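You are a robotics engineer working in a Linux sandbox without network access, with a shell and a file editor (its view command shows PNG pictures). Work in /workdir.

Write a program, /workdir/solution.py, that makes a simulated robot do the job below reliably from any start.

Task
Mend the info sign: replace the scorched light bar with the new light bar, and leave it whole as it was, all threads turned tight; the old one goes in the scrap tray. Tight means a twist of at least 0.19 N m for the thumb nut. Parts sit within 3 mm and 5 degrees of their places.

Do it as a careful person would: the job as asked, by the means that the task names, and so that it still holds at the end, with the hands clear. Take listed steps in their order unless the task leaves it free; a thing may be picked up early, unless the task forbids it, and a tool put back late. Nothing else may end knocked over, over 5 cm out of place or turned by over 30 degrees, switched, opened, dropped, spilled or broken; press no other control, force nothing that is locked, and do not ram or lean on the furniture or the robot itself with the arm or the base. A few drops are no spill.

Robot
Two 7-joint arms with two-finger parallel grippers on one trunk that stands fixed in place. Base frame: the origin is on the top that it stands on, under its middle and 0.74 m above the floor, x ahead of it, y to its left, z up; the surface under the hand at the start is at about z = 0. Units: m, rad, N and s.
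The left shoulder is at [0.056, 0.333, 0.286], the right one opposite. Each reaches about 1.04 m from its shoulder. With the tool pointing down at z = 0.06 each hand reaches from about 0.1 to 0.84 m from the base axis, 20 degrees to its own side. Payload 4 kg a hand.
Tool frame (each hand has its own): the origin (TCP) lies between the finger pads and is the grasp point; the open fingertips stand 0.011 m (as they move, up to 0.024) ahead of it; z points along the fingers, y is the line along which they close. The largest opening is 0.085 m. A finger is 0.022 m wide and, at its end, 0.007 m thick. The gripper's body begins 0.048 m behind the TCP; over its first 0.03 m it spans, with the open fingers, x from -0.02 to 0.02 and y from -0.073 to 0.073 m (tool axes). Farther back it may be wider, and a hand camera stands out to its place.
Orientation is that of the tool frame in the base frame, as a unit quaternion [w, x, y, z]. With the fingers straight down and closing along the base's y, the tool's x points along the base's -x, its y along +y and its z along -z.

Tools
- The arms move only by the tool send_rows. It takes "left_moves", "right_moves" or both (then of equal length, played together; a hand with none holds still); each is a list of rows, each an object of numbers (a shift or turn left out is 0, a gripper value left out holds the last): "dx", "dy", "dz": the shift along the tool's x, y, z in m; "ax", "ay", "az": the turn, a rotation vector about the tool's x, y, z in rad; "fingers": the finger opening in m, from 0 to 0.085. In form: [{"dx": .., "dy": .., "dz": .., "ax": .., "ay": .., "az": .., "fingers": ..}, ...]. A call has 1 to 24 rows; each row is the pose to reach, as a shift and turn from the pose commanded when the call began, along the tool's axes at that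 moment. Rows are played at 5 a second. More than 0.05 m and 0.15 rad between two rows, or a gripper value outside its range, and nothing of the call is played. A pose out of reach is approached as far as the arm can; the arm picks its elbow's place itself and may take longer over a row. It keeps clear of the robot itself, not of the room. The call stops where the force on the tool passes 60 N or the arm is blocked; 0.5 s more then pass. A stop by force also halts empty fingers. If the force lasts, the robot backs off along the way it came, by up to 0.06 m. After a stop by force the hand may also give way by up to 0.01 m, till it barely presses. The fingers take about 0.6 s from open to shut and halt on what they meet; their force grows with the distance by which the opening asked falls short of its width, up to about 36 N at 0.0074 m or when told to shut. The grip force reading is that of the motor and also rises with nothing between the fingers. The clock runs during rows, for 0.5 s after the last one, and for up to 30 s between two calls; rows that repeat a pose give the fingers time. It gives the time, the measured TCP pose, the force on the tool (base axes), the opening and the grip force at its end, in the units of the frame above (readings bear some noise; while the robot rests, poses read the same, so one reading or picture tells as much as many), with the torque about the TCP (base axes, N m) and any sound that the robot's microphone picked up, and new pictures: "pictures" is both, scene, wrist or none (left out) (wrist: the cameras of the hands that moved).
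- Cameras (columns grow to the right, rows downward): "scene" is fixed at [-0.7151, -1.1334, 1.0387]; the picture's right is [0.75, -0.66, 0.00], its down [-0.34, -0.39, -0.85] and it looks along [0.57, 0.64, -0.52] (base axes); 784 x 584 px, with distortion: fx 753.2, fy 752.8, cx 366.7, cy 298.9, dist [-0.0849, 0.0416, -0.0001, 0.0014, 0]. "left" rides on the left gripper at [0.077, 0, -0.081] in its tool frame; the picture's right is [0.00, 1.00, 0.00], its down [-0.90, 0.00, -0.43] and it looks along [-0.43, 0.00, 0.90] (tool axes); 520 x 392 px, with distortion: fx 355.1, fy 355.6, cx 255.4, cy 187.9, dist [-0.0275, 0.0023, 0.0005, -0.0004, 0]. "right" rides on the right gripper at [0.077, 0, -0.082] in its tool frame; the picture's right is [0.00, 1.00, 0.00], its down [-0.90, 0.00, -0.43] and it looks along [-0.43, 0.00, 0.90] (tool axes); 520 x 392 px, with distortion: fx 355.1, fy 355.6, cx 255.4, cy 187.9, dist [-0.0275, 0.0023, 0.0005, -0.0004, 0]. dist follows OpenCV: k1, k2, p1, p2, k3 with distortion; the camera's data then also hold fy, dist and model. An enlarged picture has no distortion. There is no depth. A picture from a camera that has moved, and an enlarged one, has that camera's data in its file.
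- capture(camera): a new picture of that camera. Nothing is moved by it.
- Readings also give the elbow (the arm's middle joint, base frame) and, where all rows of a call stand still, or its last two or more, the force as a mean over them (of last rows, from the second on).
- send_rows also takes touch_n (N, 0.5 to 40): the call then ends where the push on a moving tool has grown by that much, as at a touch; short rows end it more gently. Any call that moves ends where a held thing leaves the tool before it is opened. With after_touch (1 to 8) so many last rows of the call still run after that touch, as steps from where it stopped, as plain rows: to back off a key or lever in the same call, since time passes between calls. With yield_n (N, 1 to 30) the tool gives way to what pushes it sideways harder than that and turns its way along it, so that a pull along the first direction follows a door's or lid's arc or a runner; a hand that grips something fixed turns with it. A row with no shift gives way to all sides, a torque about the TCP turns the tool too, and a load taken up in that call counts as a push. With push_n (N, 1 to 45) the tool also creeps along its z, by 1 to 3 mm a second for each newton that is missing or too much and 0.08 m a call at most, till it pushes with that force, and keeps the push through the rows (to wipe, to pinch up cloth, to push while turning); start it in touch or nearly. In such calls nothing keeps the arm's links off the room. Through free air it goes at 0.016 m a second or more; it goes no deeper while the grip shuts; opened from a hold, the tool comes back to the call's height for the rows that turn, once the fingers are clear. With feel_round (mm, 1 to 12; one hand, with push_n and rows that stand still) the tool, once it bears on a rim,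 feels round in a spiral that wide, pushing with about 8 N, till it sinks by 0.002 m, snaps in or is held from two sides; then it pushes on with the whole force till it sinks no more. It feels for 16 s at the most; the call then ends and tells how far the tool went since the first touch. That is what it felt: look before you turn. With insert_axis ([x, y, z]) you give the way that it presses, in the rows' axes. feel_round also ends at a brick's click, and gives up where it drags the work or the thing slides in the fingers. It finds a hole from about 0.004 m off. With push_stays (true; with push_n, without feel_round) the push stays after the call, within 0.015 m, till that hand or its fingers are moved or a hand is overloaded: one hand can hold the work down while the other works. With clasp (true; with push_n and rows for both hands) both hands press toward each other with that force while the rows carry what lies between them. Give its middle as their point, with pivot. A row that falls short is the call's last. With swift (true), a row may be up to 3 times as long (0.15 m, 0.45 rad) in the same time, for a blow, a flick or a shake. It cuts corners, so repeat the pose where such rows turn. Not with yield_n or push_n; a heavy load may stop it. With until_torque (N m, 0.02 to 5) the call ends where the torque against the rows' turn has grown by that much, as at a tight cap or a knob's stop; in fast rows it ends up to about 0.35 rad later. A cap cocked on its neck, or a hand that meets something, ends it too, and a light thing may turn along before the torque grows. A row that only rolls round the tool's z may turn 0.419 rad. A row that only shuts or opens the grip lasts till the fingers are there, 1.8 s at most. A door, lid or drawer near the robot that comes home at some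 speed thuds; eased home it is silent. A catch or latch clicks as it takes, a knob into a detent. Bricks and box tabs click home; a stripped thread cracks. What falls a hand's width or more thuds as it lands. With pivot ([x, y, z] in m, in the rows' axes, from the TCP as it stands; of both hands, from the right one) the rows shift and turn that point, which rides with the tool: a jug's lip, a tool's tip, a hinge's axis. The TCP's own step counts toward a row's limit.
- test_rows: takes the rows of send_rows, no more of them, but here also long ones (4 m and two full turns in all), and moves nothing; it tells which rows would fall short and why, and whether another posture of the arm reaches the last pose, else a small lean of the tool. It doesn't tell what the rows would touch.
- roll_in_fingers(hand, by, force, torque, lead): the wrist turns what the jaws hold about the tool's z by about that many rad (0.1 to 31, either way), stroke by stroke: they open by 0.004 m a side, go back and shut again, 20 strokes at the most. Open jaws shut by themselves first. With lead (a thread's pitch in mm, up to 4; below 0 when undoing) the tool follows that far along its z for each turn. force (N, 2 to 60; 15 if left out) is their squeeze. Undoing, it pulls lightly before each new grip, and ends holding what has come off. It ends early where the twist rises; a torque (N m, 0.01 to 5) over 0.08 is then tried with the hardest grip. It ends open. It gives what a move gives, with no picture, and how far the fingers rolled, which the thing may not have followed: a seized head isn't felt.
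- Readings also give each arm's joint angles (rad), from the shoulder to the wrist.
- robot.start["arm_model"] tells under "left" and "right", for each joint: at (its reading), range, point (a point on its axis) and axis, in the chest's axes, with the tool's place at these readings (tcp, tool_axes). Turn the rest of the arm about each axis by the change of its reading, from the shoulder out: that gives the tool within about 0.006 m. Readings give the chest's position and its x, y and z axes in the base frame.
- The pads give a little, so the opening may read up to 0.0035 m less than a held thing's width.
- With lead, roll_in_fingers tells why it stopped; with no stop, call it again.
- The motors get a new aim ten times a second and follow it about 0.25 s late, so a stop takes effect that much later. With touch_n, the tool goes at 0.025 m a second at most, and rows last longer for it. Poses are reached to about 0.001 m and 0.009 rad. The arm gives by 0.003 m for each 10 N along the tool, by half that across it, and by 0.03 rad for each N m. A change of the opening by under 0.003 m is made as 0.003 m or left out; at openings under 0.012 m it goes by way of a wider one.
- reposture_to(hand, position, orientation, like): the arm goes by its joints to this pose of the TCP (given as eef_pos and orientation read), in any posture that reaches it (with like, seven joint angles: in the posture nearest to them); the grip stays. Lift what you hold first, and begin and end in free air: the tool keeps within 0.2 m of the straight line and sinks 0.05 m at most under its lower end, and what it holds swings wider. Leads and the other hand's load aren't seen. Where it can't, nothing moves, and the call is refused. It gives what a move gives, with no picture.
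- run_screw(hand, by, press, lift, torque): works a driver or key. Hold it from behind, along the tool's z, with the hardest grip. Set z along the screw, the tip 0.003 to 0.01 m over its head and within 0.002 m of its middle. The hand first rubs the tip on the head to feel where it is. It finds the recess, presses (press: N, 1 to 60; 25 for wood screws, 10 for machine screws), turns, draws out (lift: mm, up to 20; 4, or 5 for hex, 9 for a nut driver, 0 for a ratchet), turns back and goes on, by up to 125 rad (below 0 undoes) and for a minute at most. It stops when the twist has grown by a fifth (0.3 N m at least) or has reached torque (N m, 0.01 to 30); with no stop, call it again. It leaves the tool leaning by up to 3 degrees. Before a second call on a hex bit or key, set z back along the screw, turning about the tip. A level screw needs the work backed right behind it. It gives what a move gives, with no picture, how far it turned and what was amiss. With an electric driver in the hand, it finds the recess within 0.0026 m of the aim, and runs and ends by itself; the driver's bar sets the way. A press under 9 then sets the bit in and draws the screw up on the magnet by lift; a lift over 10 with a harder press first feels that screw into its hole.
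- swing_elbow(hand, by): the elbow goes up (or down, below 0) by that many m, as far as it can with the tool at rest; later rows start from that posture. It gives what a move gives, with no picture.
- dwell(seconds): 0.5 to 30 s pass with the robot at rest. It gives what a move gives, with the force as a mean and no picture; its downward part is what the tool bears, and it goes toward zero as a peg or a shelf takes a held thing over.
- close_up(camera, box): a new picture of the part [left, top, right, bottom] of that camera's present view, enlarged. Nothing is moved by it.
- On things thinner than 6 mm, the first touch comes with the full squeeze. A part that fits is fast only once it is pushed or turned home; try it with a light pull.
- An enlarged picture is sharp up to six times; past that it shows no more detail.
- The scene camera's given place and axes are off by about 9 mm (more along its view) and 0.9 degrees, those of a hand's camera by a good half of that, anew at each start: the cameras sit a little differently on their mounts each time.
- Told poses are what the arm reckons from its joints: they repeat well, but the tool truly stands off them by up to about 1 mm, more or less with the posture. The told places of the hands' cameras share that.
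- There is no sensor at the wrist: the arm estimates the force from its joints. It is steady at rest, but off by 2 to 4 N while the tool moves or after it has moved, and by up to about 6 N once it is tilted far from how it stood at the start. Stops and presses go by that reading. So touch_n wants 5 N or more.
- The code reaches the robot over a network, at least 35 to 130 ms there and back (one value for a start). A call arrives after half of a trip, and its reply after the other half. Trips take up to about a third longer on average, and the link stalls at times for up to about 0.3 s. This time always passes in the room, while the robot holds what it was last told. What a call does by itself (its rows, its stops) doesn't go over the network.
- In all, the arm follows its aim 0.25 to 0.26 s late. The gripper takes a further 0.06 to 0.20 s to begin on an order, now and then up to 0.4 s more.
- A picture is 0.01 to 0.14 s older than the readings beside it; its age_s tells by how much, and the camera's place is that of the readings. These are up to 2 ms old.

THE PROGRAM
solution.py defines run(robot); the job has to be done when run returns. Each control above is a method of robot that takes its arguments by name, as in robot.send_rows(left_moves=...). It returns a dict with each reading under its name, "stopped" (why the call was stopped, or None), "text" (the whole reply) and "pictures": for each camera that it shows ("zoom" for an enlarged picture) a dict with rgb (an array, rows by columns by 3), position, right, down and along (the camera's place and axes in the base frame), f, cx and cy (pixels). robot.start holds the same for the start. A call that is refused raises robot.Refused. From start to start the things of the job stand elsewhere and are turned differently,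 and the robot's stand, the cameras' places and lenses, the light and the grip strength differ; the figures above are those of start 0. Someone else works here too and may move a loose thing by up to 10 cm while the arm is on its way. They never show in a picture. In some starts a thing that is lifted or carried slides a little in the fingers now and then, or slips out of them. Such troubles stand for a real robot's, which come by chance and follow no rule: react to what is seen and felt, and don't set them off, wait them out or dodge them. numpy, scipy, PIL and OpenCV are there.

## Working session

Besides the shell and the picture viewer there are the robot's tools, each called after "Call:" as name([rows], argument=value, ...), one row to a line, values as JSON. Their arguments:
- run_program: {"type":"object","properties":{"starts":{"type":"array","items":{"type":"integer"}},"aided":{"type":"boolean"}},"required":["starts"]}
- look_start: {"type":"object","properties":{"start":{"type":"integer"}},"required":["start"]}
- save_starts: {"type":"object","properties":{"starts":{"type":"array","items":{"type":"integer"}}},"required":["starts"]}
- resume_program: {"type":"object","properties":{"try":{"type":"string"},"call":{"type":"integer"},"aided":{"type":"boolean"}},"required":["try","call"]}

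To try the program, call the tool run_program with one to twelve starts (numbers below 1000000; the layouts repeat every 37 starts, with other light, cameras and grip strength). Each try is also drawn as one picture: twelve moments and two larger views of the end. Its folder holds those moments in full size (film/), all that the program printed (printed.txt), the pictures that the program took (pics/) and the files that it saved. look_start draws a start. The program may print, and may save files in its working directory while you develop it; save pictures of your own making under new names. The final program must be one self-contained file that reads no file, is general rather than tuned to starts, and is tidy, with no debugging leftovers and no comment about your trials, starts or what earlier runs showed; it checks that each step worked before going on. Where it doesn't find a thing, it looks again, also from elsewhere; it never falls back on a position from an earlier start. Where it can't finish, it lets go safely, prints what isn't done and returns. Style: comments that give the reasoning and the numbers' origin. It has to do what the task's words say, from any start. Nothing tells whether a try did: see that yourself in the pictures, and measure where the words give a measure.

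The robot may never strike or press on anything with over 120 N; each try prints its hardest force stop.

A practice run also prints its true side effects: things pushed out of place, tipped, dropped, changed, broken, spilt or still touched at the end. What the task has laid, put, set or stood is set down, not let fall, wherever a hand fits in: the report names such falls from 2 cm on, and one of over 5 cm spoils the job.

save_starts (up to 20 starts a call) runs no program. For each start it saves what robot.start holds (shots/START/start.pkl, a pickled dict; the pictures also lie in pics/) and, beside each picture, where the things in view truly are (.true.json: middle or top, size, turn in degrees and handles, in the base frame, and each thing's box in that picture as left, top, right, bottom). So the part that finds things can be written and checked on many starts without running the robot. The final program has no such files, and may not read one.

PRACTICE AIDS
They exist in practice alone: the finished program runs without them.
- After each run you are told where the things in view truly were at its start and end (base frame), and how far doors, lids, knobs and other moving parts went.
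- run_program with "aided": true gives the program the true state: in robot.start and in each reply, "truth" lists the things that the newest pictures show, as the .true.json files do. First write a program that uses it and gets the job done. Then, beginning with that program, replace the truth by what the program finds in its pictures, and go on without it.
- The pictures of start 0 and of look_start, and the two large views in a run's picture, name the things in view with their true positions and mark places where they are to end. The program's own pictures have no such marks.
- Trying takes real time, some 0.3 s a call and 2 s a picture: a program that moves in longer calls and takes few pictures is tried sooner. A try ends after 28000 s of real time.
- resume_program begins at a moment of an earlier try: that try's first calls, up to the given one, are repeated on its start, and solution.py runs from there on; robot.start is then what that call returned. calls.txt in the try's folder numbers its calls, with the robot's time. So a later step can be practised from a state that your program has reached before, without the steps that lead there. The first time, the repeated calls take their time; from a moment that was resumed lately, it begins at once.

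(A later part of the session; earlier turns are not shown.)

```bash
cd /workdir && sed -n 1,345p src/e_job.py
```

```text
# ---------------------------------------------------------------- the job

HOVER = 0.10            # a hand looks from this far over a grasp, and again from NEAR over it
NEAR = 0.035
TRIES = 6               # at each step
SEATED = 0.002          # the task allows 3 mm; a part that rides on an edge is off by 4 mm or more
PITCH = 0.001           # of the thread
THREAD_TURNS = 6        # from where a nut's thread takes until it bears on the frame
TIGHT = 0.3             # N m: the 0.19 asked for, and the scatter of the readings on top
BENCH = Plan((-0.1, -0.85), (1.0, 0.85), 0.005)


class Part(Thing):
    """A thing that gets carried. `grasps` are tool poses in its frame, each with a cost for being
    less sure than the best. `entry` is how far over its seat it meets what guides it there."""

    def __init__(self, name, shape, seat, width, entry, grasps):
        super().__init__(shape, np.eye(4), name)
        self.seat, self.width, self.entry = seat, width, entry
        self.grasps, self.costs = map(np.array, zip(*grasps))
        self.gape = width + 0.012    # leaves the fingers room between two bars or beside the wall
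        self.inside = None           # its pose in the sign's frame, while it sits there


def grasp(x, y, tip_height, yaw, tilt=0.0):
    """The tool pose that puts the lowest corner of the closed fingers at a height over a point."""
    tip = pointing_down(x, y, tip_height + 0.011 * abs(np.sin(tilt)), yaw, tilt)
    return tip @ motion((0, 0, -finger_reach(0)))


def make_nut(side):
    # The fingertips stay 1.5 mm over the frame's rail. The thread takes 6 mm over the seat, and
    # the bore's mouth is 3 mm deep.
    return Part("thumb nut", NUT, level(side * STUD_X, 0, RIM_Z + EAR), 2 * NUT_RADIUS, 0.009,
                [(grasp(0, 0, RAIL_TOP - EAR + 0.0015, yaw), 0) for yaw in np.arange(8) * np.pi / 4])


def make_frame():
    # Held off a long rail's middle, so that the camera sees a corner.
    return Part("frame", FRAME, level(0, 0, RIM_Z), RAIL_WIDTH, STUD_TOP - RIM_Z,
                [(level(0, 0, 0, yaw) @ grasp(-0.045, y, 0.0025, 0), 0)
                 for yaw in (0, np.pi) for y in (-RAIL_Y, RAIL_Y)])


def make_face():
    # Held by the raised stem of the "i"; looking past the dot, the camera sees more of it.
    return Part("face", FACE, level(0, 0, FACE_Z), 0.022, RIM_Z - FACE_Z,
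                [(grasp(0, -0.015, 0.008, -np.pi / 2), 0), (grasp(0, -0.015, 0.008, np.pi / 2), 0.1)])


def make_bar(name, shape):
    # Held 2 cm off its middle, the camera sees an end. Near an arm's column or at the end of its
    # reach it has to be taken with a leaning hand, or nearer to an end.
    return Part(name, shape, level(0, 0, SLOT_Z), BAR[1], 0.008,
                [(level(0, 0, 0, yaw) @ grasp(x, 0, 0.004, 0, tilt * DEG), (tilt / 25) ** 2 + ((x + 0.02) / 0.06) ** 2)
                 for yaw in (0, np.pi) for x in (-0.05, -0.02, 0.02, 0.05)
                 for tilt in (-24, -12, 0, 10, 20, 30, 40)])


def relevel(pose, height):
    return level(*pose[:2, 3], height, yaw_of(pose))


def merit(thing):
    return thing.seen * thing.support ** 2


def mismatch(shape, pose, other):
    """The most by which a corner of a shape differs between two poses."""
    return length(apply(pose, shape.corners()) - apply(other, shape.corners())).max()


def is_scorched(pose, views):
    """Whether the bar at a pose is dark along its middle: the burn has a quarter of the ends' light."""
    middle, ends = (np.median([view.sample(GREEN, view.project(apply(pose, [[(x, 0, BAR[2]) for x in xs]])))
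                               for view in views]) for xs in (np.linspace(-0.03, 0.03, 13), (-0.085, 0.085)))
    return middle < 0.5 * ends


class Job:
    def __init__(self, robot):
        self.room = Room()
        self.arms = left, right = [Arm(robot, name, self.room) for name in ("left", "right")]
        left.other, right.other = right, left
        self.sign, self.tray = Thing(HOUSING, np.eye(4), "sign"), Thing(TRAY, np.eye(4), "scrap tray")
        self.nuts, self.frame, self.face = [make_nut(side) for side in (1, -1)], make_frame(), make_face()
        self.old_bar, self.new_bar = make_bar("scorched bar", OLD_BAR), make_bar("new bar", NEW_BAR)
        self.good_bars = [make_bar("light bar", NEW_BAR) for _ in SLOT_YS[1:]]
        self.parts = [*self.nuts, self.frame, self.face, self.old_bar, *self.good_bars]
        for part in self.parts:
            part.inside = part.seat
        self.parts.append(self.new_bar)
        self.bench = None    # where on BENCH things may be set down
        self.lay_by = None   # the place that is kept free for the frame, with the face on it

    def things(self, but=None):
        return [thing for thing in (self.sign, self.tray, *self.parts) if thing is not but and not thing.lost]

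    def use(self, arm):
        arm.other.rest()
        if not arm.load:
            arm.rise()
            arm.grip(OPEN)

    # ---- looking

    def survey(self, height):
        """Views all round from over either half of the bench."""
        views = []
        for arm in self.arms:
            self.use(arm)
            yaws = arm.side * np.array([0.8, 2.37, 3.94, 5.5])
            tools = [pointing_down(0.40, arm.side * 0.30, height, yaw) for yaw in yaws]
            for tool in tools if arm.joints[6] > 0 else tools[::-1]:
                arm.travel(tool)
                views.append(arm.look())
        return views

    def look_at(self, point, height, yaws=np.arange(16) * np.pi / 8, arms=None):
        """A view with a point in its middle, from a height and along the handiest of some yaws."""
        back = (height + 0.082 - point[2]) * 0.43 / 0.90 - 0.077    # the camera's place and slant
        tools = [pointing_down(point[0] - back * np.cos(yaw), point[1] - back * np.sin(yaw), height, yaw)
                 for yaw in yaws]
        cost, arm, tool = min(((cost, arm, tool) for arm in arms or self.arms for cost, tool in zip(
            arm.strain(tools, OPEN) + 0.1 * arm.effort(tools), tools)), key=lambda option: option[0])
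        if not np.isfinite(cost):
            return []
        self.use(arm)
        arm.travel(tool)
        return [arm.look()]

    def look_round(self, point, height, count, arms=None):
        views = []
        for yaw in np.arange(count) * 2 * np.pi / count:
            views += self.look_at(point, height, yaw + np.linspace(-0.6, 0.6, 5), arms)
        return views

    def assembly(self):
        """The sign as it now looks."""
        if self.face.inside is None:
            shape = sum((CRADLES.at(level(0, y, SLOT_Z)) for y in SLOT_YS), HOUSING)
        else:
            rim = HOUSING if self.frame.inside is None else FRAME.at(self.frame.inside)
            shape = rim + FACE.at(self.face.inside)
        return Thing(shape, relevel(self.sign.pose, 0))

    def move_sign(self, pose):
        self.sign.pose = pose
        for part in self.parts:
            if part.inside is not None:
                part.pose = pose @ part.inside

    def measure(self, thing, views):
        """Brings a thing's pose up to date; it counts as lost if the views don't bear it out."""
        if thing is self.sign:
            found = fit(self.assembly(), views, others=self.things(thing))
        else:
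            found = self.refit(thing, views, LOOSE if thing.rest is None else LYING)
        if found.support < 0.6 or found.seen < 12:
            thing.lost = True
            raise Trouble(f"the {thing.name} isn't where it was")
        if thing is self.sign:
            self.move_sign(found.pose)
        else:
            thing.pose = found.pose

    def refit(self, thing, views, spread, start=None, reach=12):
        if start is None:
            start = thing.pose if thing.rest is None else relevel(thing.pose, thing.rest)
        starts = [start]
        if thing.shape is NEW_BAR:    # it may have caught on the wrong diodes
            starts += [start @ motion((side * np.diff(LED_XS)[0], 0, 0)) for side in (-1, 1)]
        return max((fit(Thing(thing.shape, pose), views, spread, reach, self.things(thing)) for pose in starts),
                   key=merit)

    def candidates(self, shape, views, plan, height=0.0):
        """Places where a shape seems to be, each refined in the view that shows it best."""
        return [max((fit(Thing(shape, pose), [view], reach=8) for view in views), key=merit)
                for pose in search(shape, views, plan, height)]

    def get_bearings(self):
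        """Finds everything, and calibrates both cameras on the closed sign."""
        views = self.survey(0.45)
        for arm in self.arms:
            balance_colours(arm.camera, [view for view in views if view.camera is arm.camera])
        sign = max(self.candidates(SIGN, views, BENCH), key=merit)
        if sign.support < 0.7:
            raise Trouble("the sign wasn't found")
        leaflet = self.candidates(LEAFLET, views, Plan(BENCH.low, BENCH.high, 0.01))[0]
        if leaflet.support < 0.5:
            raise Trouble("the leaflet wasn't found")
        self.room.leaflet = leaflet
        for arm in self.arms[::-1]:
            self.calibrate(arm, sign)
        self.move_sign(sign.pose)
        for view in views:
            view.refresh()
        self.map_bench(views)
        for thing in (self.tray, self.new_bar):
            thing.lost = True
        for thing in (self.tray, self.new_bar):
            self.identify(thing, views, BENCH)
        self.lay_by = Thing(FRAME, self.choose_spot(self.frame)[2])

    def calibrate(self, arm, sign):
        centre = sign.pose[:3, 3] + RIM_Z * UP
        far = self.look_round(centre, 0.32, 3, [arm])
        near = self.look_round(centre, 0.15, 3, [arm])
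        if len(far) > 1 and near:
            fit(sign, far, reach=20, calibrate=True)
            sign.pose = relevel(sign.pose, 0)
            fit(sign, far + near, calibrate=True)
        if len(far) < 2 or not near or sign.support < 0.8:
            arm.camera.mount = np.eye(4)
            raise Trouble(f"the {arm.name} camera's views of the sign don't agree")

    def map_bench(self, views):
        """The bare wood that the sign stands on. That leaves out the floor, the next bench beyond
        its seam and, with all behind the leaflet, the back board."""
        wood = cv2.medianBlur(bare_bench(views, BENCH).astype(np.uint8), 3)
        wood[apply(inverse(self.room.leaflet.pose), BENCH.points())[..., 1] > 0.09] = 0
        _, pieces = cv2.connectedComponents(cv2.erode(wood, np.ones((3, 3))), connectivity=4)
        around = pieces[(length(BENCH.xy - self.sign.pose[:2, 3]) < 0.2) & (pieces > 0)]
        if not len(around):
            raise Trouble("no bare bench was found")
        self.bench = pieces == np.bincount(around).argmax()

    def identify(self, thing, views, plan, heights=(0.0,)):
        """Looks closely, from two sides, at the likeliest places of a lost thing until one bears
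        it out. It may have come to lie aslant or on something else."""
        alike = [other for other in self.things(thing) if other.shape.size == thing.shape.size]

        def novel(guess):
            return all(other.gaps(guess.pose[:3, 3]) > 0.007 for other in alike)

        guesses = [guess for height in heights for guess in self.candidates(thing.shape, views, plan, height)
                   if guess.support > 0.3 and novel(guess)]
        for guess in sorted(guesses, key=merit, reverse=True)[:4]:
            close = self.look_round(guess.pose[:3, 3], 0.2, 2)
            if not close:
                continue
            found = self.refit(thing, close, LOOSE, guess.pose, reach=20)
            if thing.shape in (OLD_BAR, NEW_BAR) and is_scorched(found.pose, close) != (thing.shape is OLD_BAR):
                continue
            if found.support > 0.7 and found.seen > 20 and novel(found):
                on_bench = mismatch(thing.shape, found.pose, relevel(found.pose, 0)) < 0.003
                thing.pose, thing.rest, thing.lost = found.pose, 0.0 if on_bench else None, False
                return
        raise Trouble(f"the {thing.name} wasn't found")

    def find(self, thing):
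        """Looks for a lost thing round where it last was, and then over the whole bench."""
        place = thing.pose[:3, 3] * (1, 1, 0)
        views = self.look_round(place, 0.36, 2)
        if thing is self.sign:
            found = max(self.candidates(self.assembly().shape, views, Plan.round(place, 0.25)), key=merit)
            self.move_sign(found.pose)
            thing.lost = False
            return self.measure(thing, views)
        try:
            self.identify(thing, views, Plan.round(place, 0.25), (0.0, RIM_Z))
        except Trouble:
            self.identify(thing, self.survey(0.40), BENCH, (0.0, RIM_Z))
        if thing is not self.tray and thing.inside is not None:
            if length((inverse(self.sign.pose @ thing.inside) @ thing.pose)[:2, 3]) > 0.004:
                thing.inside = None

    def tell_bars_apart(self):
        views = self.look_at(self.sign.pose[:3, 3], 0.22)
        seats = [level(0, y, SLOT_Z) for y in SLOT_YS]
        bars = [self.old_bar, *self.good_bars]
        for bar, seat in zip(bars, seats):
            bar.inside = seat
        self.move_sign(self.sign.pose)
        self.measure(self.sign, views)
        scorched = [is_scorched(self.sign.pose @ seat, views) for seat in seats]
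        if sum(scorched) != 1:
            raise Trouble("it isn't clear which bar is scorched")
        for bar, index in zip(bars, np.argsort(scorched)[::-1]):
            bar.seat = bar.inside = seats[index]
        self.new_bar.seat = self.old_bar.seat
        self.move_sign(self.sign.pose)

    # ---- choosing

    def spots(self, part, most=400):
        """Free places on the bench for a part, and a cost for each: nearer and roomier is better."""
        free = self.bench.astype(np.uint8)
        kept = [self.lay_by] if part in self.nuts and self.frame.inside is not None else []
        for thing in self.things(part) + kept:
            cells = (apply(thing.pose, thing.shape.corners())[:, :2] - BENCH.low) / BENCH.cell
            cv2.fillConvexPoly(free, cv2.convexHull(cells.astype(np.int32)), 0)
        room = cv2.distanceTransform(free, cv2.DIST_L2, 5) * BENCH.cell
        headroom = self.room.gaps(BENCH.points(0.1))
        half_x, half_y, _ = part.shape.corners().max(0)
        foot = np.array(list(itertools.product(np.linspace(-half_x, half_x, 11), np.linspace(-half_y, half_y, 7))))
        places = BENCH.xy[::4, ::4][room[::4, ::4] > half_y + 0.02]
        poses, costs = [], []
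        for yaw in np.arange(1 if part.shape is NUT else 12) * np.pi / 6:
            covered = places[:, None] + foot @ level(0, 0, 0, yaw)[:2, :2].T
            for place, spare, above in zip(places, BENCH.at(room, covered).min(1), BENCH.at(headroom, covered).min(1)):
                if spare > 0.015 and above > 0.03:
                    poses.append(level(*place, 0, yaw))
                    costs.append(2 * length(place - part.pose[:2, 3]) + max(1 - spare / 0.06, 0)
                                 + max(1 - above / 0.15, 0))
        # Many of the best, and a few of all the others, in case that no hand gets at the best.
        order = np.argsort(costs)[np.unique((np.linspace(0, 1, most) ** 3 * len(costs)).astype(int))[:-1]]
        return np.reshape(poses, (-1, 4, 4))[order], np.array(costs)[order]

    def strains(self, part, poses, arms):
        """How awkward each grasp of a part is at each pose: an array by arm, pose and grasp."""
        tools = np.reshape(poses, (-1, 1, 4, 4)) @ part.grasps
        return np.array([arm.strain(tools, part.gape, self.things(part), (0, NEAR, HOVER)).reshape(tools.shape[:2])
                         + part.costs / 2 + (0 if arm in arms else np.inf) for arm in self.arms])

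    def choose(self, part, goals, costs=0.0, arms=None):
        """The cost, arm, grasp and goal of the easiest way to bring a part to one of some goals."""
        table = self.strains(part, part.pose, self.arms) + self.strains(part, goals, arms or self.arms)
        table += np.reshape(costs, (-1, 1))
        for rows, arm in zip(table, self.arms):
            there = arm.postures(np.reshape(goals, (-1, 1, 4, 4)) @ part.grasps).reshape(*rows.shape, 7)
            rows += 0.1 * np.max(abs(there - arm.postures(part.pose @ part.grasps)), 2)
        if not np.isfinite(table).any():
            return np.inf, None, None, None
        arm, goal, hold = np.unravel_index(np.argmin(table), table.shape)
        return table.min(), self.arms[arm], part.grasps[hold], goals[goal]

    def choose_or_stage(self, part, goals, arms=None):
        """Where no good grasp suits both ends, the part is first set down where it can be taken anew."""
        cost, *choice = self.choose(part, goals, arms=arms)
        if cost > 1.5:
            spots, costs = self.spots(part, 200)
            onward = (self.strains(part, spots, self.arms)
                      + self.strains(part, goals, arms or self.arms).min(1, keepdims=True)).min((0, 2))
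            staged, arm, hold, spot = self.choose(part, spots, costs / 4 + onward)
            if staged + 0.5 < cost or (np.isfinite(staged) and cost > 2 and onward.min() + 1 < cost):
                self.pick(arm, part, hold)
                self.put_down(arm, spot)
                cost, *choice = self.choose(part, goals, arms=arms)
        if not np.isfinite(cost):
            raise Trouble(f"no hand can bring the {part.name} to its place")
        return choice
```

```bash
cd /workdir && sed -n 346,700p src/e_job.py
```

```text
    # ---- handling

    def close_in(self, arm, part, hold):
        """Looks at a part on the way down to it, and closes the fingers on it."""
        self.use(arm)
        arm.travel(raised(part.pose @ hold, HOVER))
        views = [arm.look()]
        if part.inside is not None:
            self.measure(self.sign, views)
            part.rest = part.pose[2, 3]
        self.measure(part, views)
        if not np.isfinite(arm.strain(part.pose @ hold, part.gape, lifts=(0, NEAR))[0]):
            raise Trouble(f"the {part.name} is out of the {arm.name} hand's reach")
        arm.slide(raised(part.pose @ hold, NEAR))
        self.measure(part, views + [arm.look()])
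        arm.grip(part.gape)
        arm.approach(part.pose @ hold)
        arm.grip(0)
        if abs(arm.opening - part.width) > 0.003:
            part.lost = True
            raise Trouble(f"the fingers didn't close on the {part.name}")

    def lift(self, arm, part):
        arm.load, arm.hold = part, inverse(arm.pose) @ part.pose
        part.inside = part.rest = None
        self.check_hold(arm, arm.look())
        arm.approach(raised(arm.pose, part.entry + 0.005))

    def pick(self, arm, part, hold):
        self.close_in(arm, part, hold)
        self.lift(arm, part)

    def check_hold(self, arm, view):
        """Measures how the load lies in the fingers: it can slide and turn between the pads."""
        part = arm.load
        axes = abs(arm.hold[:3, :3].T).round()
        spread = np.r_[axes @ (3 * MM, 0.5 * MM, 1.5 * MM), axes @ (0.5 * DEG, 1.5 * DEG, 0.5 * DEG)]
        found = self.refit(part, [view], spread, part.pose)
        if found.support < 0.75:
            slips = [motion((x, 0, z), (0, turn * DEG, 0)) for x in (-0.008, 0, 0.008) for z in (0, 0.005)
                     for turn in (-24, -16, -8, 0, 8, 16, 24)]
            found = max((self.refit(part, [view], 3 * spread, arm.pose @ slip @ arm.hold) for slip in slips), key=merit)
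        if found.support < 0.5:
            raise Trouble(f"the {part.name} can't be made out in the fingers")
        part.pose, arm.hold = found.pose, inverse(arm.pose) @ found.pose

    def lower(self, arm, place, base=None):
        """Carries the load to a place, given in the frame of the sign or tray if that is its base,
        and lowers it until it touches. Returns how far over the place it then is."""
        part = arm.load
        entry = part.entry if base is self.sign else 0.0

        def goal():
            return base.pose @ place if base else place

        def tool(height):
            return raised(goal(), height) @ inverse(arm.hold)

        def look():
            view = arm.look()
            self.check_hold(arm, view)
            if base and part is not self.face:    # the face hides all under it
                self.measure(base, [view])

        arm.travel(tool(max(CRUISE - goal()[2, 3], 0.045)))
        look()
        arm.approach(tool(entry + 0.012))
        look()
        if entry:
            # The arm ignores corrections under 1 mm unless they come with a longer step.
            for height in (0.008, 0.006, 0.004, 0.002):
                arm.slide(tool(entry + height))
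        if not arm.slide(shifted(arm.pose, (0, 0, goal()[2, 3] - part.pose[2, 3] - 0.008)), 0.002, touch_n=6):
            raise Trouble(f"the {part.name} found nothing to stand on")
        return part.pose[2, 3] - goal()[2, 3]

    def let_go(self, arm):
        """Opens the fingers and draws back; returns two views of what was left behind."""
        part, arm.load = arm.load, None
        arm.grip(part.gape)
        arm.slide(raised(arm.pose, NEAR))
        arm.grip(OPEN)
        views = [arm.look()]
        arm.slide(raised(arm.pose, HOVER - NEAR))
        return views + [arm.look()]

    def put_down(self, arm, place, base=None):
        part = arm.load
        if self.lower(arm, place, base) > 0.003:
            self.bench &= length(BENCH.xy - part.pose[:2, 3]) > 0.05
            raise Trouble(f"something lies under the {part.name}")
        part.rest = place[2, 3]
        self.measure(part, self.let_go(arm))

    def park_load(self, arm):
        """Sets down what a hand holds at the handiest free place."""
        part = arm.load
        spots, costs = self.spots(part)
        if part.shape is NUT:
            spots = spots[:, None] @ [level(0, 0, 0, yaw) for yaw in np.arange(8) * np.pi / 4]
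            spots, costs = spots.reshape(-1, 4, 4), costs.repeat(8)
        tools = spots @ inverse(arm.hold)
        costs = costs + arm.strain(tools, part.gape, self.things(part), (0, NEAR, HOVER)) + 0.1 * arm.effort(tools)
        if not np.isfinite(costs).any():
            raise Trouble(f"there is no room to set the {part.name} down")
        self.put_down(arm, spots[np.argmin(costs)])

    def on_sign(self, part):
        return part.inside is not None or self.sign.gaps(apply(part.pose, part.shape.corners())).min() < 0.01

    def choose_spot(self, part):
        """The arm, grasp and place with which to lay a part aside. The face goes on the frame."""
        spots, costs = self.spots(part)
        stacked = np.array([level(0, 0, RAIL_TOP, yaw) for yaw in (0, np.pi)])
        if part is self.frame and len(spots):
            strains = self.strains(self.face, spots[:, None] @ stacked, self.arms)
            strains += self.strains(self.face, self.face.pose, self.arms)
            costs += np.minimum(strains.min((0, 2)).reshape(-1, 2).min(1), 3)
        elif part is self.face:
            spots, costs = np.r_[spots, relevel(self.frame.pose, 0) @ stacked], np.r_[costs, 0, 0]
        cost, *choice = self.choose(part, spots, costs)
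        if not np.isfinite(cost):
            raise Trouble(f"there is no room to lay the {part.name} aside")
        return choice

    def take_out(self, part):
        if self.on_sign(part):
            arm, hold, spot = self.choose_spot(part)
            self.pick(arm, part, hold)
            self.put_down(arm, spot)

    def in_tray(self, part):
        corners = apply(inverse(self.tray.pose) @ part.pose, part.shape.corners())
        return np.all(abs(corners) < (0.118, 0.053, TRAY_TOP))

    def scrap(self):
        bar = self.old_bar
        if not self.in_tray(bar):
            places = np.array([level(0, 0, TRAY_FLOOR, yaw) for yaw in (0, np.pi)])
            self.measure(self.tray, self.look_at(self.tray.pose[:3, 3], 0.2))
            arm, hold, goal = self.choose_or_stage(bar, self.tray.pose @ places)
            self.pick(arm, bar, hold)
            self.put_down(arm, inverse(self.tray.pose) @ goal, self.tray)
            self.measure(self.tray, [arm.look()])
            if not self.in_tray(bar):
                raise Trouble("the scorched bar isn't in the tray")

    def look_at_seat(self, arm, tool):
        """Measures the sign from the posture in which a part will be fitted: the arm's own error
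        is then the same both times."""
        self.use(arm)
        arm.travel(raised(tool, HOVER))
        views = [arm.look()]
        self.measure(self.sign, views)
        arm.slide(raised(tool, NEAR))
        self.measure(self.sign, views + [arm.look()])

    def fit_in(self, part):
        if part.inside is not None:
            return
        seats = [part.seat] + [part.seat @ level(0, 0, 0, np.pi)] * (part is self.new_bar)
        arm, hold, goal = self.choose_or_stage(part, self.sign.pose @ np.array(seats))
        seat = inverse(self.sign.pose) @ goal
        self.look_at_seat(arm, goal @ hold)
        self.pick(arm, part, hold)
        if self.lower(arm, seat, self.sign) > 0.0015:
            arm.send([{}] * 3, push_n=8, feel_round=2)
        if part.pose[2, 3] - (self.sign.pose @ seat)[2, 3] > SEATED:
            raise Trouble(f"the {part.name} didn't go into its seat")
        views = self.let_go(arm)
        self.measure(self.sign, views)
        self.measure(part, views)
        inside = inverse(self.sign.pose) @ part.pose
        if mismatch(part.shape, inside, seat) > SEATED:
            raise Trouble(f"the {part.name} doesn't sit in its seat")
        part.inside = relevel(inside, seat[2, 3])

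    # ---- the nuts

    def plan_strokes(self, nut):
        """The arm that turns a nut best, and the yaws between which its hand can roll over it."""
        options = []
        for arm in self.arms:
            x, y, z = apply(self.sign.pose @ nut.seat, nut.grasps[0][:3, 3])
            yaws = arm.bearing(np.array([x, y])) + np.sort(arm.side * np.arange(0.5, 5.8, 0.1))
            strain = arm.strain([pointing_down(x, y, z, yaw) for yaw in yaws], nut.gape, lifts=(0, HOVER))
            options += [(strain[first:first + steps + 1].max() + 40 / steps + 0.002 * abs(2 * first + steps - len(yaws)),
                         arm, yaws[first], yaws[first + steps])
                        for steps in (40, 32, 24, 16, 10) for first in range(len(yaws) - steps)]
        cost, arm, low, high = min(options, key=lambda option: option[0])
        if not np.isfinite(cost):
            raise Trouble("no hand has room to turn the nut")
        return arm, low, high

    def hold_at(self, nut, yaw):
        return inverse(nut.pose) @ relevel(nut.pose, nut.pose[2, 3]) @ level(0, 0, 0, yaw - yaw_of(nut.pose)) @ nut.grasps[0]

    def regrip(self, arm, nut, back):
        """Lets go of the nut, rolls back, and takes it again."""
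        rows = roll(0, back)
        arm.send([{"fingers": nut.gape}] + rows + [rows[-1], {**rows[-1], "fingers": 0.0}])
        if abs(arm.opening - nut.width) > 0.003:
            nut.inside, nut.lost = None, True
            raise Trouble("the nut is no longer on its stud")

    def is_loose(self, arm):
        """A pull of 2.5 mm takes about 8 N from the arm's give if the thread still holds."""
        before = arm.force[2]
        arm.send([{"dz": -0.0025}] * 2)
        if before - arm.force[2] < 3.5:
            return True
        arm.send([{"dz": 0.0025}])
        return False

    def unscrew(self, nut):
        if nut.inside is None:
            return self.take_out(nut)
        arm, low, high = self.plan_strokes(nut)
        self.close_in(arm, nut, self.hold_at(nut, low))
        sweep = high - low
        for turned in np.arange(sweep, 2 * np.pi * (THREAD_TURNS + 4), sweep):
            arm.send(roll(0, -sweep, -PITCH * sweep / (2 * np.pi)))
            hold = inverse(arm.pose) @ self.sign.pose @ raised(nut.seat, PITCH * THREAD_TURNS)
            if turned > 2 * np.pi * THREAD_TURNS and self.is_loose(arm):
                nut.pose = arm.pose @ hold
                self.lift(arm, nut)
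                return self.park_load(arm)
            self.regrip(arm, nut, sweep)
        raise Trouble("the nut doesn't come off")

    def start_thread(self, arm, nut, low, high):
        seats = self.sign.pose @ nut.seat @ np.array([level(0, 0, 0, yaw) for yaw in np.arange(8) * np.pi / 4])
        _, hold, _ = self.choose_or_stage(nut, seats, [arm])
        self.pick(arm, nut, hold)
        yaw = high - yaw_of(hold @ inverse(nut.grasps[0])) - yaw_of(self.sign.pose)
        if self.lower(arm, nut.seat @ level(0, 0, 0, yaw), self.sign) > nut.entry - 0.0015:
            arm.send([{}] * 3, push_n=5, feel_round=3)
        if nut.pose[2, 3] - (self.sign.pose @ nut.seat)[2, 3] > nut.entry - 0.001:
            raise Trouble("the nut didn't find its stud")
        arm.send(roll(0, high - low), push_n=6)
        arm.load, nut.inside = None, raised(nut.seat, PITCH * THREAD_TURNS)

    def twist_borne(self, arm, nut, back):
        """Rolls back, takes the nut, and turns it on until the fingers slip. The torque reading is
        offset by the joints' friction, so it is compared with one taken after a roll the same way."""
        arm.send([{"fingers": nut.gape}] + roll(0, -back) + roll(-back, 0.2 - back))
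        arm.grip(0)
        before = arm.torque[2]
        arm.send([{"az": 0.1}, {"az": 0.2}, {"az": 0.3}])
        return arm.torque[2] - before

    def screw_on(self, nut):
        arm, low, high = self.plan_strokes(nut)
        sweep, turned = high - low, 0.0

        def rolled():
            return wrap(high - sweep / 2 - yaw_of(arm.pose @ inverse(nut.grasps[0]))) + sweep / 2

        if nut.inside is None:
            self.start_thread(arm, nut, low, high)
            turned = sweep
            arm.grip(nut.gape)
            arm.slide(self.sign.pose @ raised(nut.seat, PITCH * (THREAD_TURNS - sweep / (2 * np.pi)))
                      @ level(0, 0, 0, low - yaw_of(self.sign.pose)) @ nut.grasps[0])
            self.regrip(arm, nut, -sweep)
        else:
            self.close_in(arm, nut, self.hold_at(nut, high))
        while turned < 2 * np.pi * (THREAD_TURNS + 3):
            room = max(arm.pose[2, 3] - (self.sign.pose @ nut.seat @ nut.grasps[0])[2, 3], 0)
            stopped = arm.send(roll(0, sweep, min(PITCH * sweep / (2 * np.pi), room)), until_torque=0.4)
            turned += rolled()
            if stopped or turned > 2 * np.pi * (THREAD_TURNS + 0.5):
                if np.mean([self.twist_borne(arm, nut, rolled()) for _ in range(3)]) > TIGHT:
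                    break
            self.regrip(arm, nut, -rolled())
        else:
            raise Trouble("the nut doesn't get tight")
        nut.inside = nut.seat
        self.move_sign(self.sign.pose)
        arm.load = nut
        arm.hold = inverse(arm.pose) @ nut.pose
        views = self.let_go(arm)
        self.measure(self.sign, views)
        found = self.refit(nut, views, LYING * (1, 1, 5, 1, 1, 1), nut.pose)
        if found.support < 0.6 or length(found.pose[:3, 3] - nut.pose[:3, 3]) > SEATED:
            raise Trouble("the nut doesn't bear on the frame")

    # ---- the whole

    def free_hands(self):
        for arm in self.arms:
            if arm.load:
                self.park_load(arm)
            elif arm.opening < OPEN - 0.005:
                arm.grip(min(arm.opening + 0.008, OPEN))
                arm.rise()
                arm.grip(OPEN)

    def carry_out(self, step):
        for _ in range(TRIES):
            try:
                self.free_hands()
                for thing in (self.sign, self.tray, *self.parts):
                    if thing.lost and step != self.get_bearings:
                        self.find(thing)
                step()
                return True
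            except Trouble as trouble:
                print(f"Trying again: {trouble}.")
        return False

    def withdraw(self):
        for arm in self.arms:
            arm.rest()

    def give_up(self):
        for step in (self.free_hands, self.withdraw):
            try:
                step()
            except Trouble as trouble:
                print(f"While giving up: {trouble}.")

    def steps(self):
        do = functools.partial
        return [("find the things", self.get_bearings),
                *[("take off a thumb nut", do(self.unscrew, nut)) for nut in self.nuts],
                ("take off the frame", do(self.take_out, self.frame)),
                ("take out the face", do(self.take_out, self.face)),
                ("find the scorched bar", self.tell_bars_apart),
                ("put the scorched bar in the tray", self.scrap),
                ("fit the new bar", do(self.fit_in, self.new_bar)),
                ("fit the face", do(self.fit_in, self.face)),
                ("fit the frame", do(self.fit_in, self.frame)),
                *[("screw a thumb nut tight", do(self.screw_on, nut)) for nut in self.nuts],
                ("clear the hands", self.withdraw)]


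def run(robot):
    job = Job(robot)
    steps = job.steps()
    for index, (_, step) in enumerate(steps):
        if not job.carry_out(step):
            job.give_up()
            print("Not done: " + "; ".join(name for name, _ in steps[index:]) + ".")
            return
    print("The sign is mended.")
```

```bash
cd /workdir && cat dev/build.py dev/rec.py dev/t8.py dev/lg.sh dev/ctx.sh dev/ov.py dev/ed.py; ls dev; ls runs
```

```text
"build.py final | dev [until] | resume RUN STEP [until]"
import sys,glob,pickle,base64,zlib,re
src=''.join(open(f).read() for f in sorted(glob.glob('/workdir/src/*.py')))
mode=sys.argv[1]; R={}
if mode=='dev' and len(sys.argv)>2: R['until']=int(sys.argv[2])
if mode=='resume':
    run,k=sys.argv[2],int(sys.argv[3]); call=int(re.search(r'^ *(\d+) .*#### step %d '%k,open(f'/workdir/runs/{run}/log.txt').read(),re.M)[1])
    R=dict(k=k,call=call,state=pickle.load(open(f'/workdir/runs/{run}/state_{k}.pkl','rb'))); print('resume',run,'call',call)
    if len(sys.argv)>4: R['until']=int(sys.argv[4])
if mode!='final':
    src+="\nimport pickle,base64,zlib\n_RESUME=pickle.loads(zlib.decompress(base64.b64decode(%r)))\n"%base64.b64encode(zlib.compress(pickle.dumps(R)))+open('/workdir/dev/hooks.py').read()
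open('/workdir/solution.py','w').write(src); compile(src,'solution.py','exec'); print(len(src.split('\n')),'lines')
from lib import *
import pickle
np.set_printoptions(precision=2,suppress=True,linewidth=200)
def records(run):
    f=open(f'/workdir/runs/{run}/rec.pkl','rb'); V={}; F=[]
    while True:
        try: r=pickle.load(f)
        except Exception: break
        if r[0]=='view': V[r[1]]=(r[2],r[3],len(V))
        else: F.append(dict(r[3],tag=r[1],name=r[2],run=run,V=V))
    return V,F
def getview(run,V,n,mount=None,gain=None):
    hand,d,k=V[n]; files=[f for f in sorted(glob.glob(f'/workdir/runs/{run}/pics/*.png')) if '/000_' not in f]; f=files[k]; assert hand in f,(f,hand)
    cam=Camera()
    if mount is not None: cam.mount=mount; cam.gain=gain
    T=d['told']; pic=dict(rgb=cv2.imread(f)[:,:,::-1],right=T[:3,0],down=T[:3,1],along=T[:3,2],position=T[:3,3],f=d['focal'][0],fy=d['focal'][1],cx=d['centre'][0],cy=d['centre'][1],dist=d['dist'])
    v=View(pic,cam,d['tool'],d['opening']); v.truth=d['truth']; v.n=n; return v
def fitviews(f): return [getview(f['run'],f['V'],n,f['mount'],f['gain']) for n in f['views']]
def others(f):
    return [Thing(Shape([np.zeros((0,8))],b),p) for b,p in f['others']]
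import re
def cameras(run,V,upto):
    "mounts (from the log) and gains (from the first survey) as they were at call upto"
    out={}; hand=None
    for l in open(f'/workdir/runs/{run}/log.txt'):
        m=re.match(r' *(\d+) ',l)
        if not m or int(m[1])>upto: break
        if '== calibrate' in l: hand=l.split()[4]
        if 'mount [' in l: x=np.array(l.split('mount [')[1].split(']')[0].split(),float); out[hand]=motion(x[:3]*MM,x[3:]*DEG)
    for hand in out:
        vs=[getview(run,V,n) for n in list(V)[:8] if V[n][0]==hand]; cam=Camera(); balance_colours(cam,vs); out[hand]=(out[hand],cam.gain)
    return out
from rec import *
ims=[]
for run in ('025_start0','025_start3'):
    V,F=records(run)
    for f in F:
        if 'bar' in f['name'] and f['support']>0.3:
            vs=fitviews(f); o=[]
            for sh in (OLD_BAR,NEW_BAR):
                t=fit(Thing(sh,f['pose']),vs,f['spread'],others=others(f)); o.append('%s s%.2f n%d'%(fmt(t.pose),t.support,t.seen))
            print(run,f['views'],f['tag'],*o)
        if 'nut' in f['name'] and f['tag']=='check_hold':
            vs=fitviews(f); v=vs[0]; tr=[t for t in v.truth['things'] if 'nut' in t['name']] if isinstance(v.truth,dict) else [t for t in v.truth if 'nut' in t['name']]
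            tr=min(tr,key=lambda t:length(t['centre']-v.tool[:3,3])); start=level(*v.tool[:2,3],tr['foot_top_z'][0])
            t=fit(Thing(NUT,start),vs,np.array([3*MM,3*MM,1.5*MM,.5*DEG,.5*DEG,.5*DEG]),others=others(f)); print(run,v.n,'nut',fmt(start),fmt(t.pose),t.support,tr['centre'], apply(inverse(v.tool),t.pose[:3,3])*1000)
#!/bin/bash
# lg.sh RUN FROMSTEP TOSTEP [all]
awk -v a=$2 -v b=$3 '/#### step/{k=$5} k>=a&&k<=b' runs/$1/log.txt | if [ -z "$4" ]; then grep -v -E '^ *[0-9]+ +[0-9.]+     [LR] ' ; else sed -e 's/ q \[[^]]*\]//' ; fi | cut -c1-${W:-210}
#!/bin/bash
# ctx.sh RUN FROMCALL TOCALL
awk -v a=$2 -v b=$3 '$1>=a&&$1<=b' runs/$1/log.txt | grep -v "== let_go\|let_go =\|== lower\|== lift\|== put_down" | sed -e 's/ q \[[^]]*\]//' -e "s/'a[xy]': [-0-9.e]*,\? \?//g" -e 's/  */ /g' | cut -c1-${W:-200}
"ov.py cols width glob..."
import sys,glob,cv2; sys.path.insert(0,'/workdir/dev'); from lst import sheet
F=[f for g in sys.argv[3:] for f in sorted(glob.glob('/workdir/runs/'+g))]
sheet([cv2.imread(f)[:,:,::-1] for f in F],'/workdir/dev/m.jpg',int(sys.argv[1]),int(sys.argv[2]),[f.split('/')[3].replace('start','')+' '+f.split('/')[-1][:-4] for f in F]); print(len(F))
def sub(f,a,b,n=1):
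    f='/workdir/src/'+{'a':'a_geometry','b':'b_shapes','c':'c_vision','d':'d_arm','e':'e_job'}[f]+'.py' if len(f)==1 else f
    s=open(f).read(); assert s.count(a)>=1,(f,a); assert n==0 or s.count(a)==1,('ambiguous',f,a); open(f,'w').write(s.replace(a,b))
def between(f,a,b,new):
    f='/workdir/src/'+{'a':'a_geometry','b':'b_shapes','c':'c_vision','d':'d_arm','e':'e_job'}[f]+'.py' if len(f)==1 else f
    s=open(f).read(); i=s.index(a); j=s.index(b,i+1) if b else len(s); open(f,'w').write(s[:i]+new+s[j:])
build.py
ctx.sh
dims.py
dims2.py
ed.py
fake.py
hooks.py
lg.sh
lib.py
lst.py
m.jpg
m005.jpg
m011.jpg
m012.jpg
m014.jpg
m2.jpg
mont.py
ov.py
plan.png
plan.py
rec.py
sheet0.jpg
sheet1.jpg
sheet2.jpg
sheet3.jpg
survey.py
t1.py
t2.py
t3.py
t4.py
t5.py
t6.py
t7.py
t8.py
t9.py
x1.py
x10.py
x11.py
x12.py
x13.py
x14.py
x15.py
x16.py
x17.py
x2.py
x3.py
x4.py
x5.py
x6.py
x7.py
x8.py
x9.py
xlib.py
002_start1
004_start3
005_start3
006_start3
007_start3
008_start3
009_start3
010_start3
011_start3
012_start3
013_start3
014_start3
015_start3
016_start3
017_start3
018_start3
019_start3
020_start3
021_start3
022_start3
023_start0
023_start10
023_start11
023_start15
023_start20
023_start5
024_start0
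024_start3
025_start0
025_start3
026_start0
026_start11
026_start17
026_start20
026_start25
026_start3
027_start0
027_start11
027_start17
027_start20
027_start25
027_start3
```

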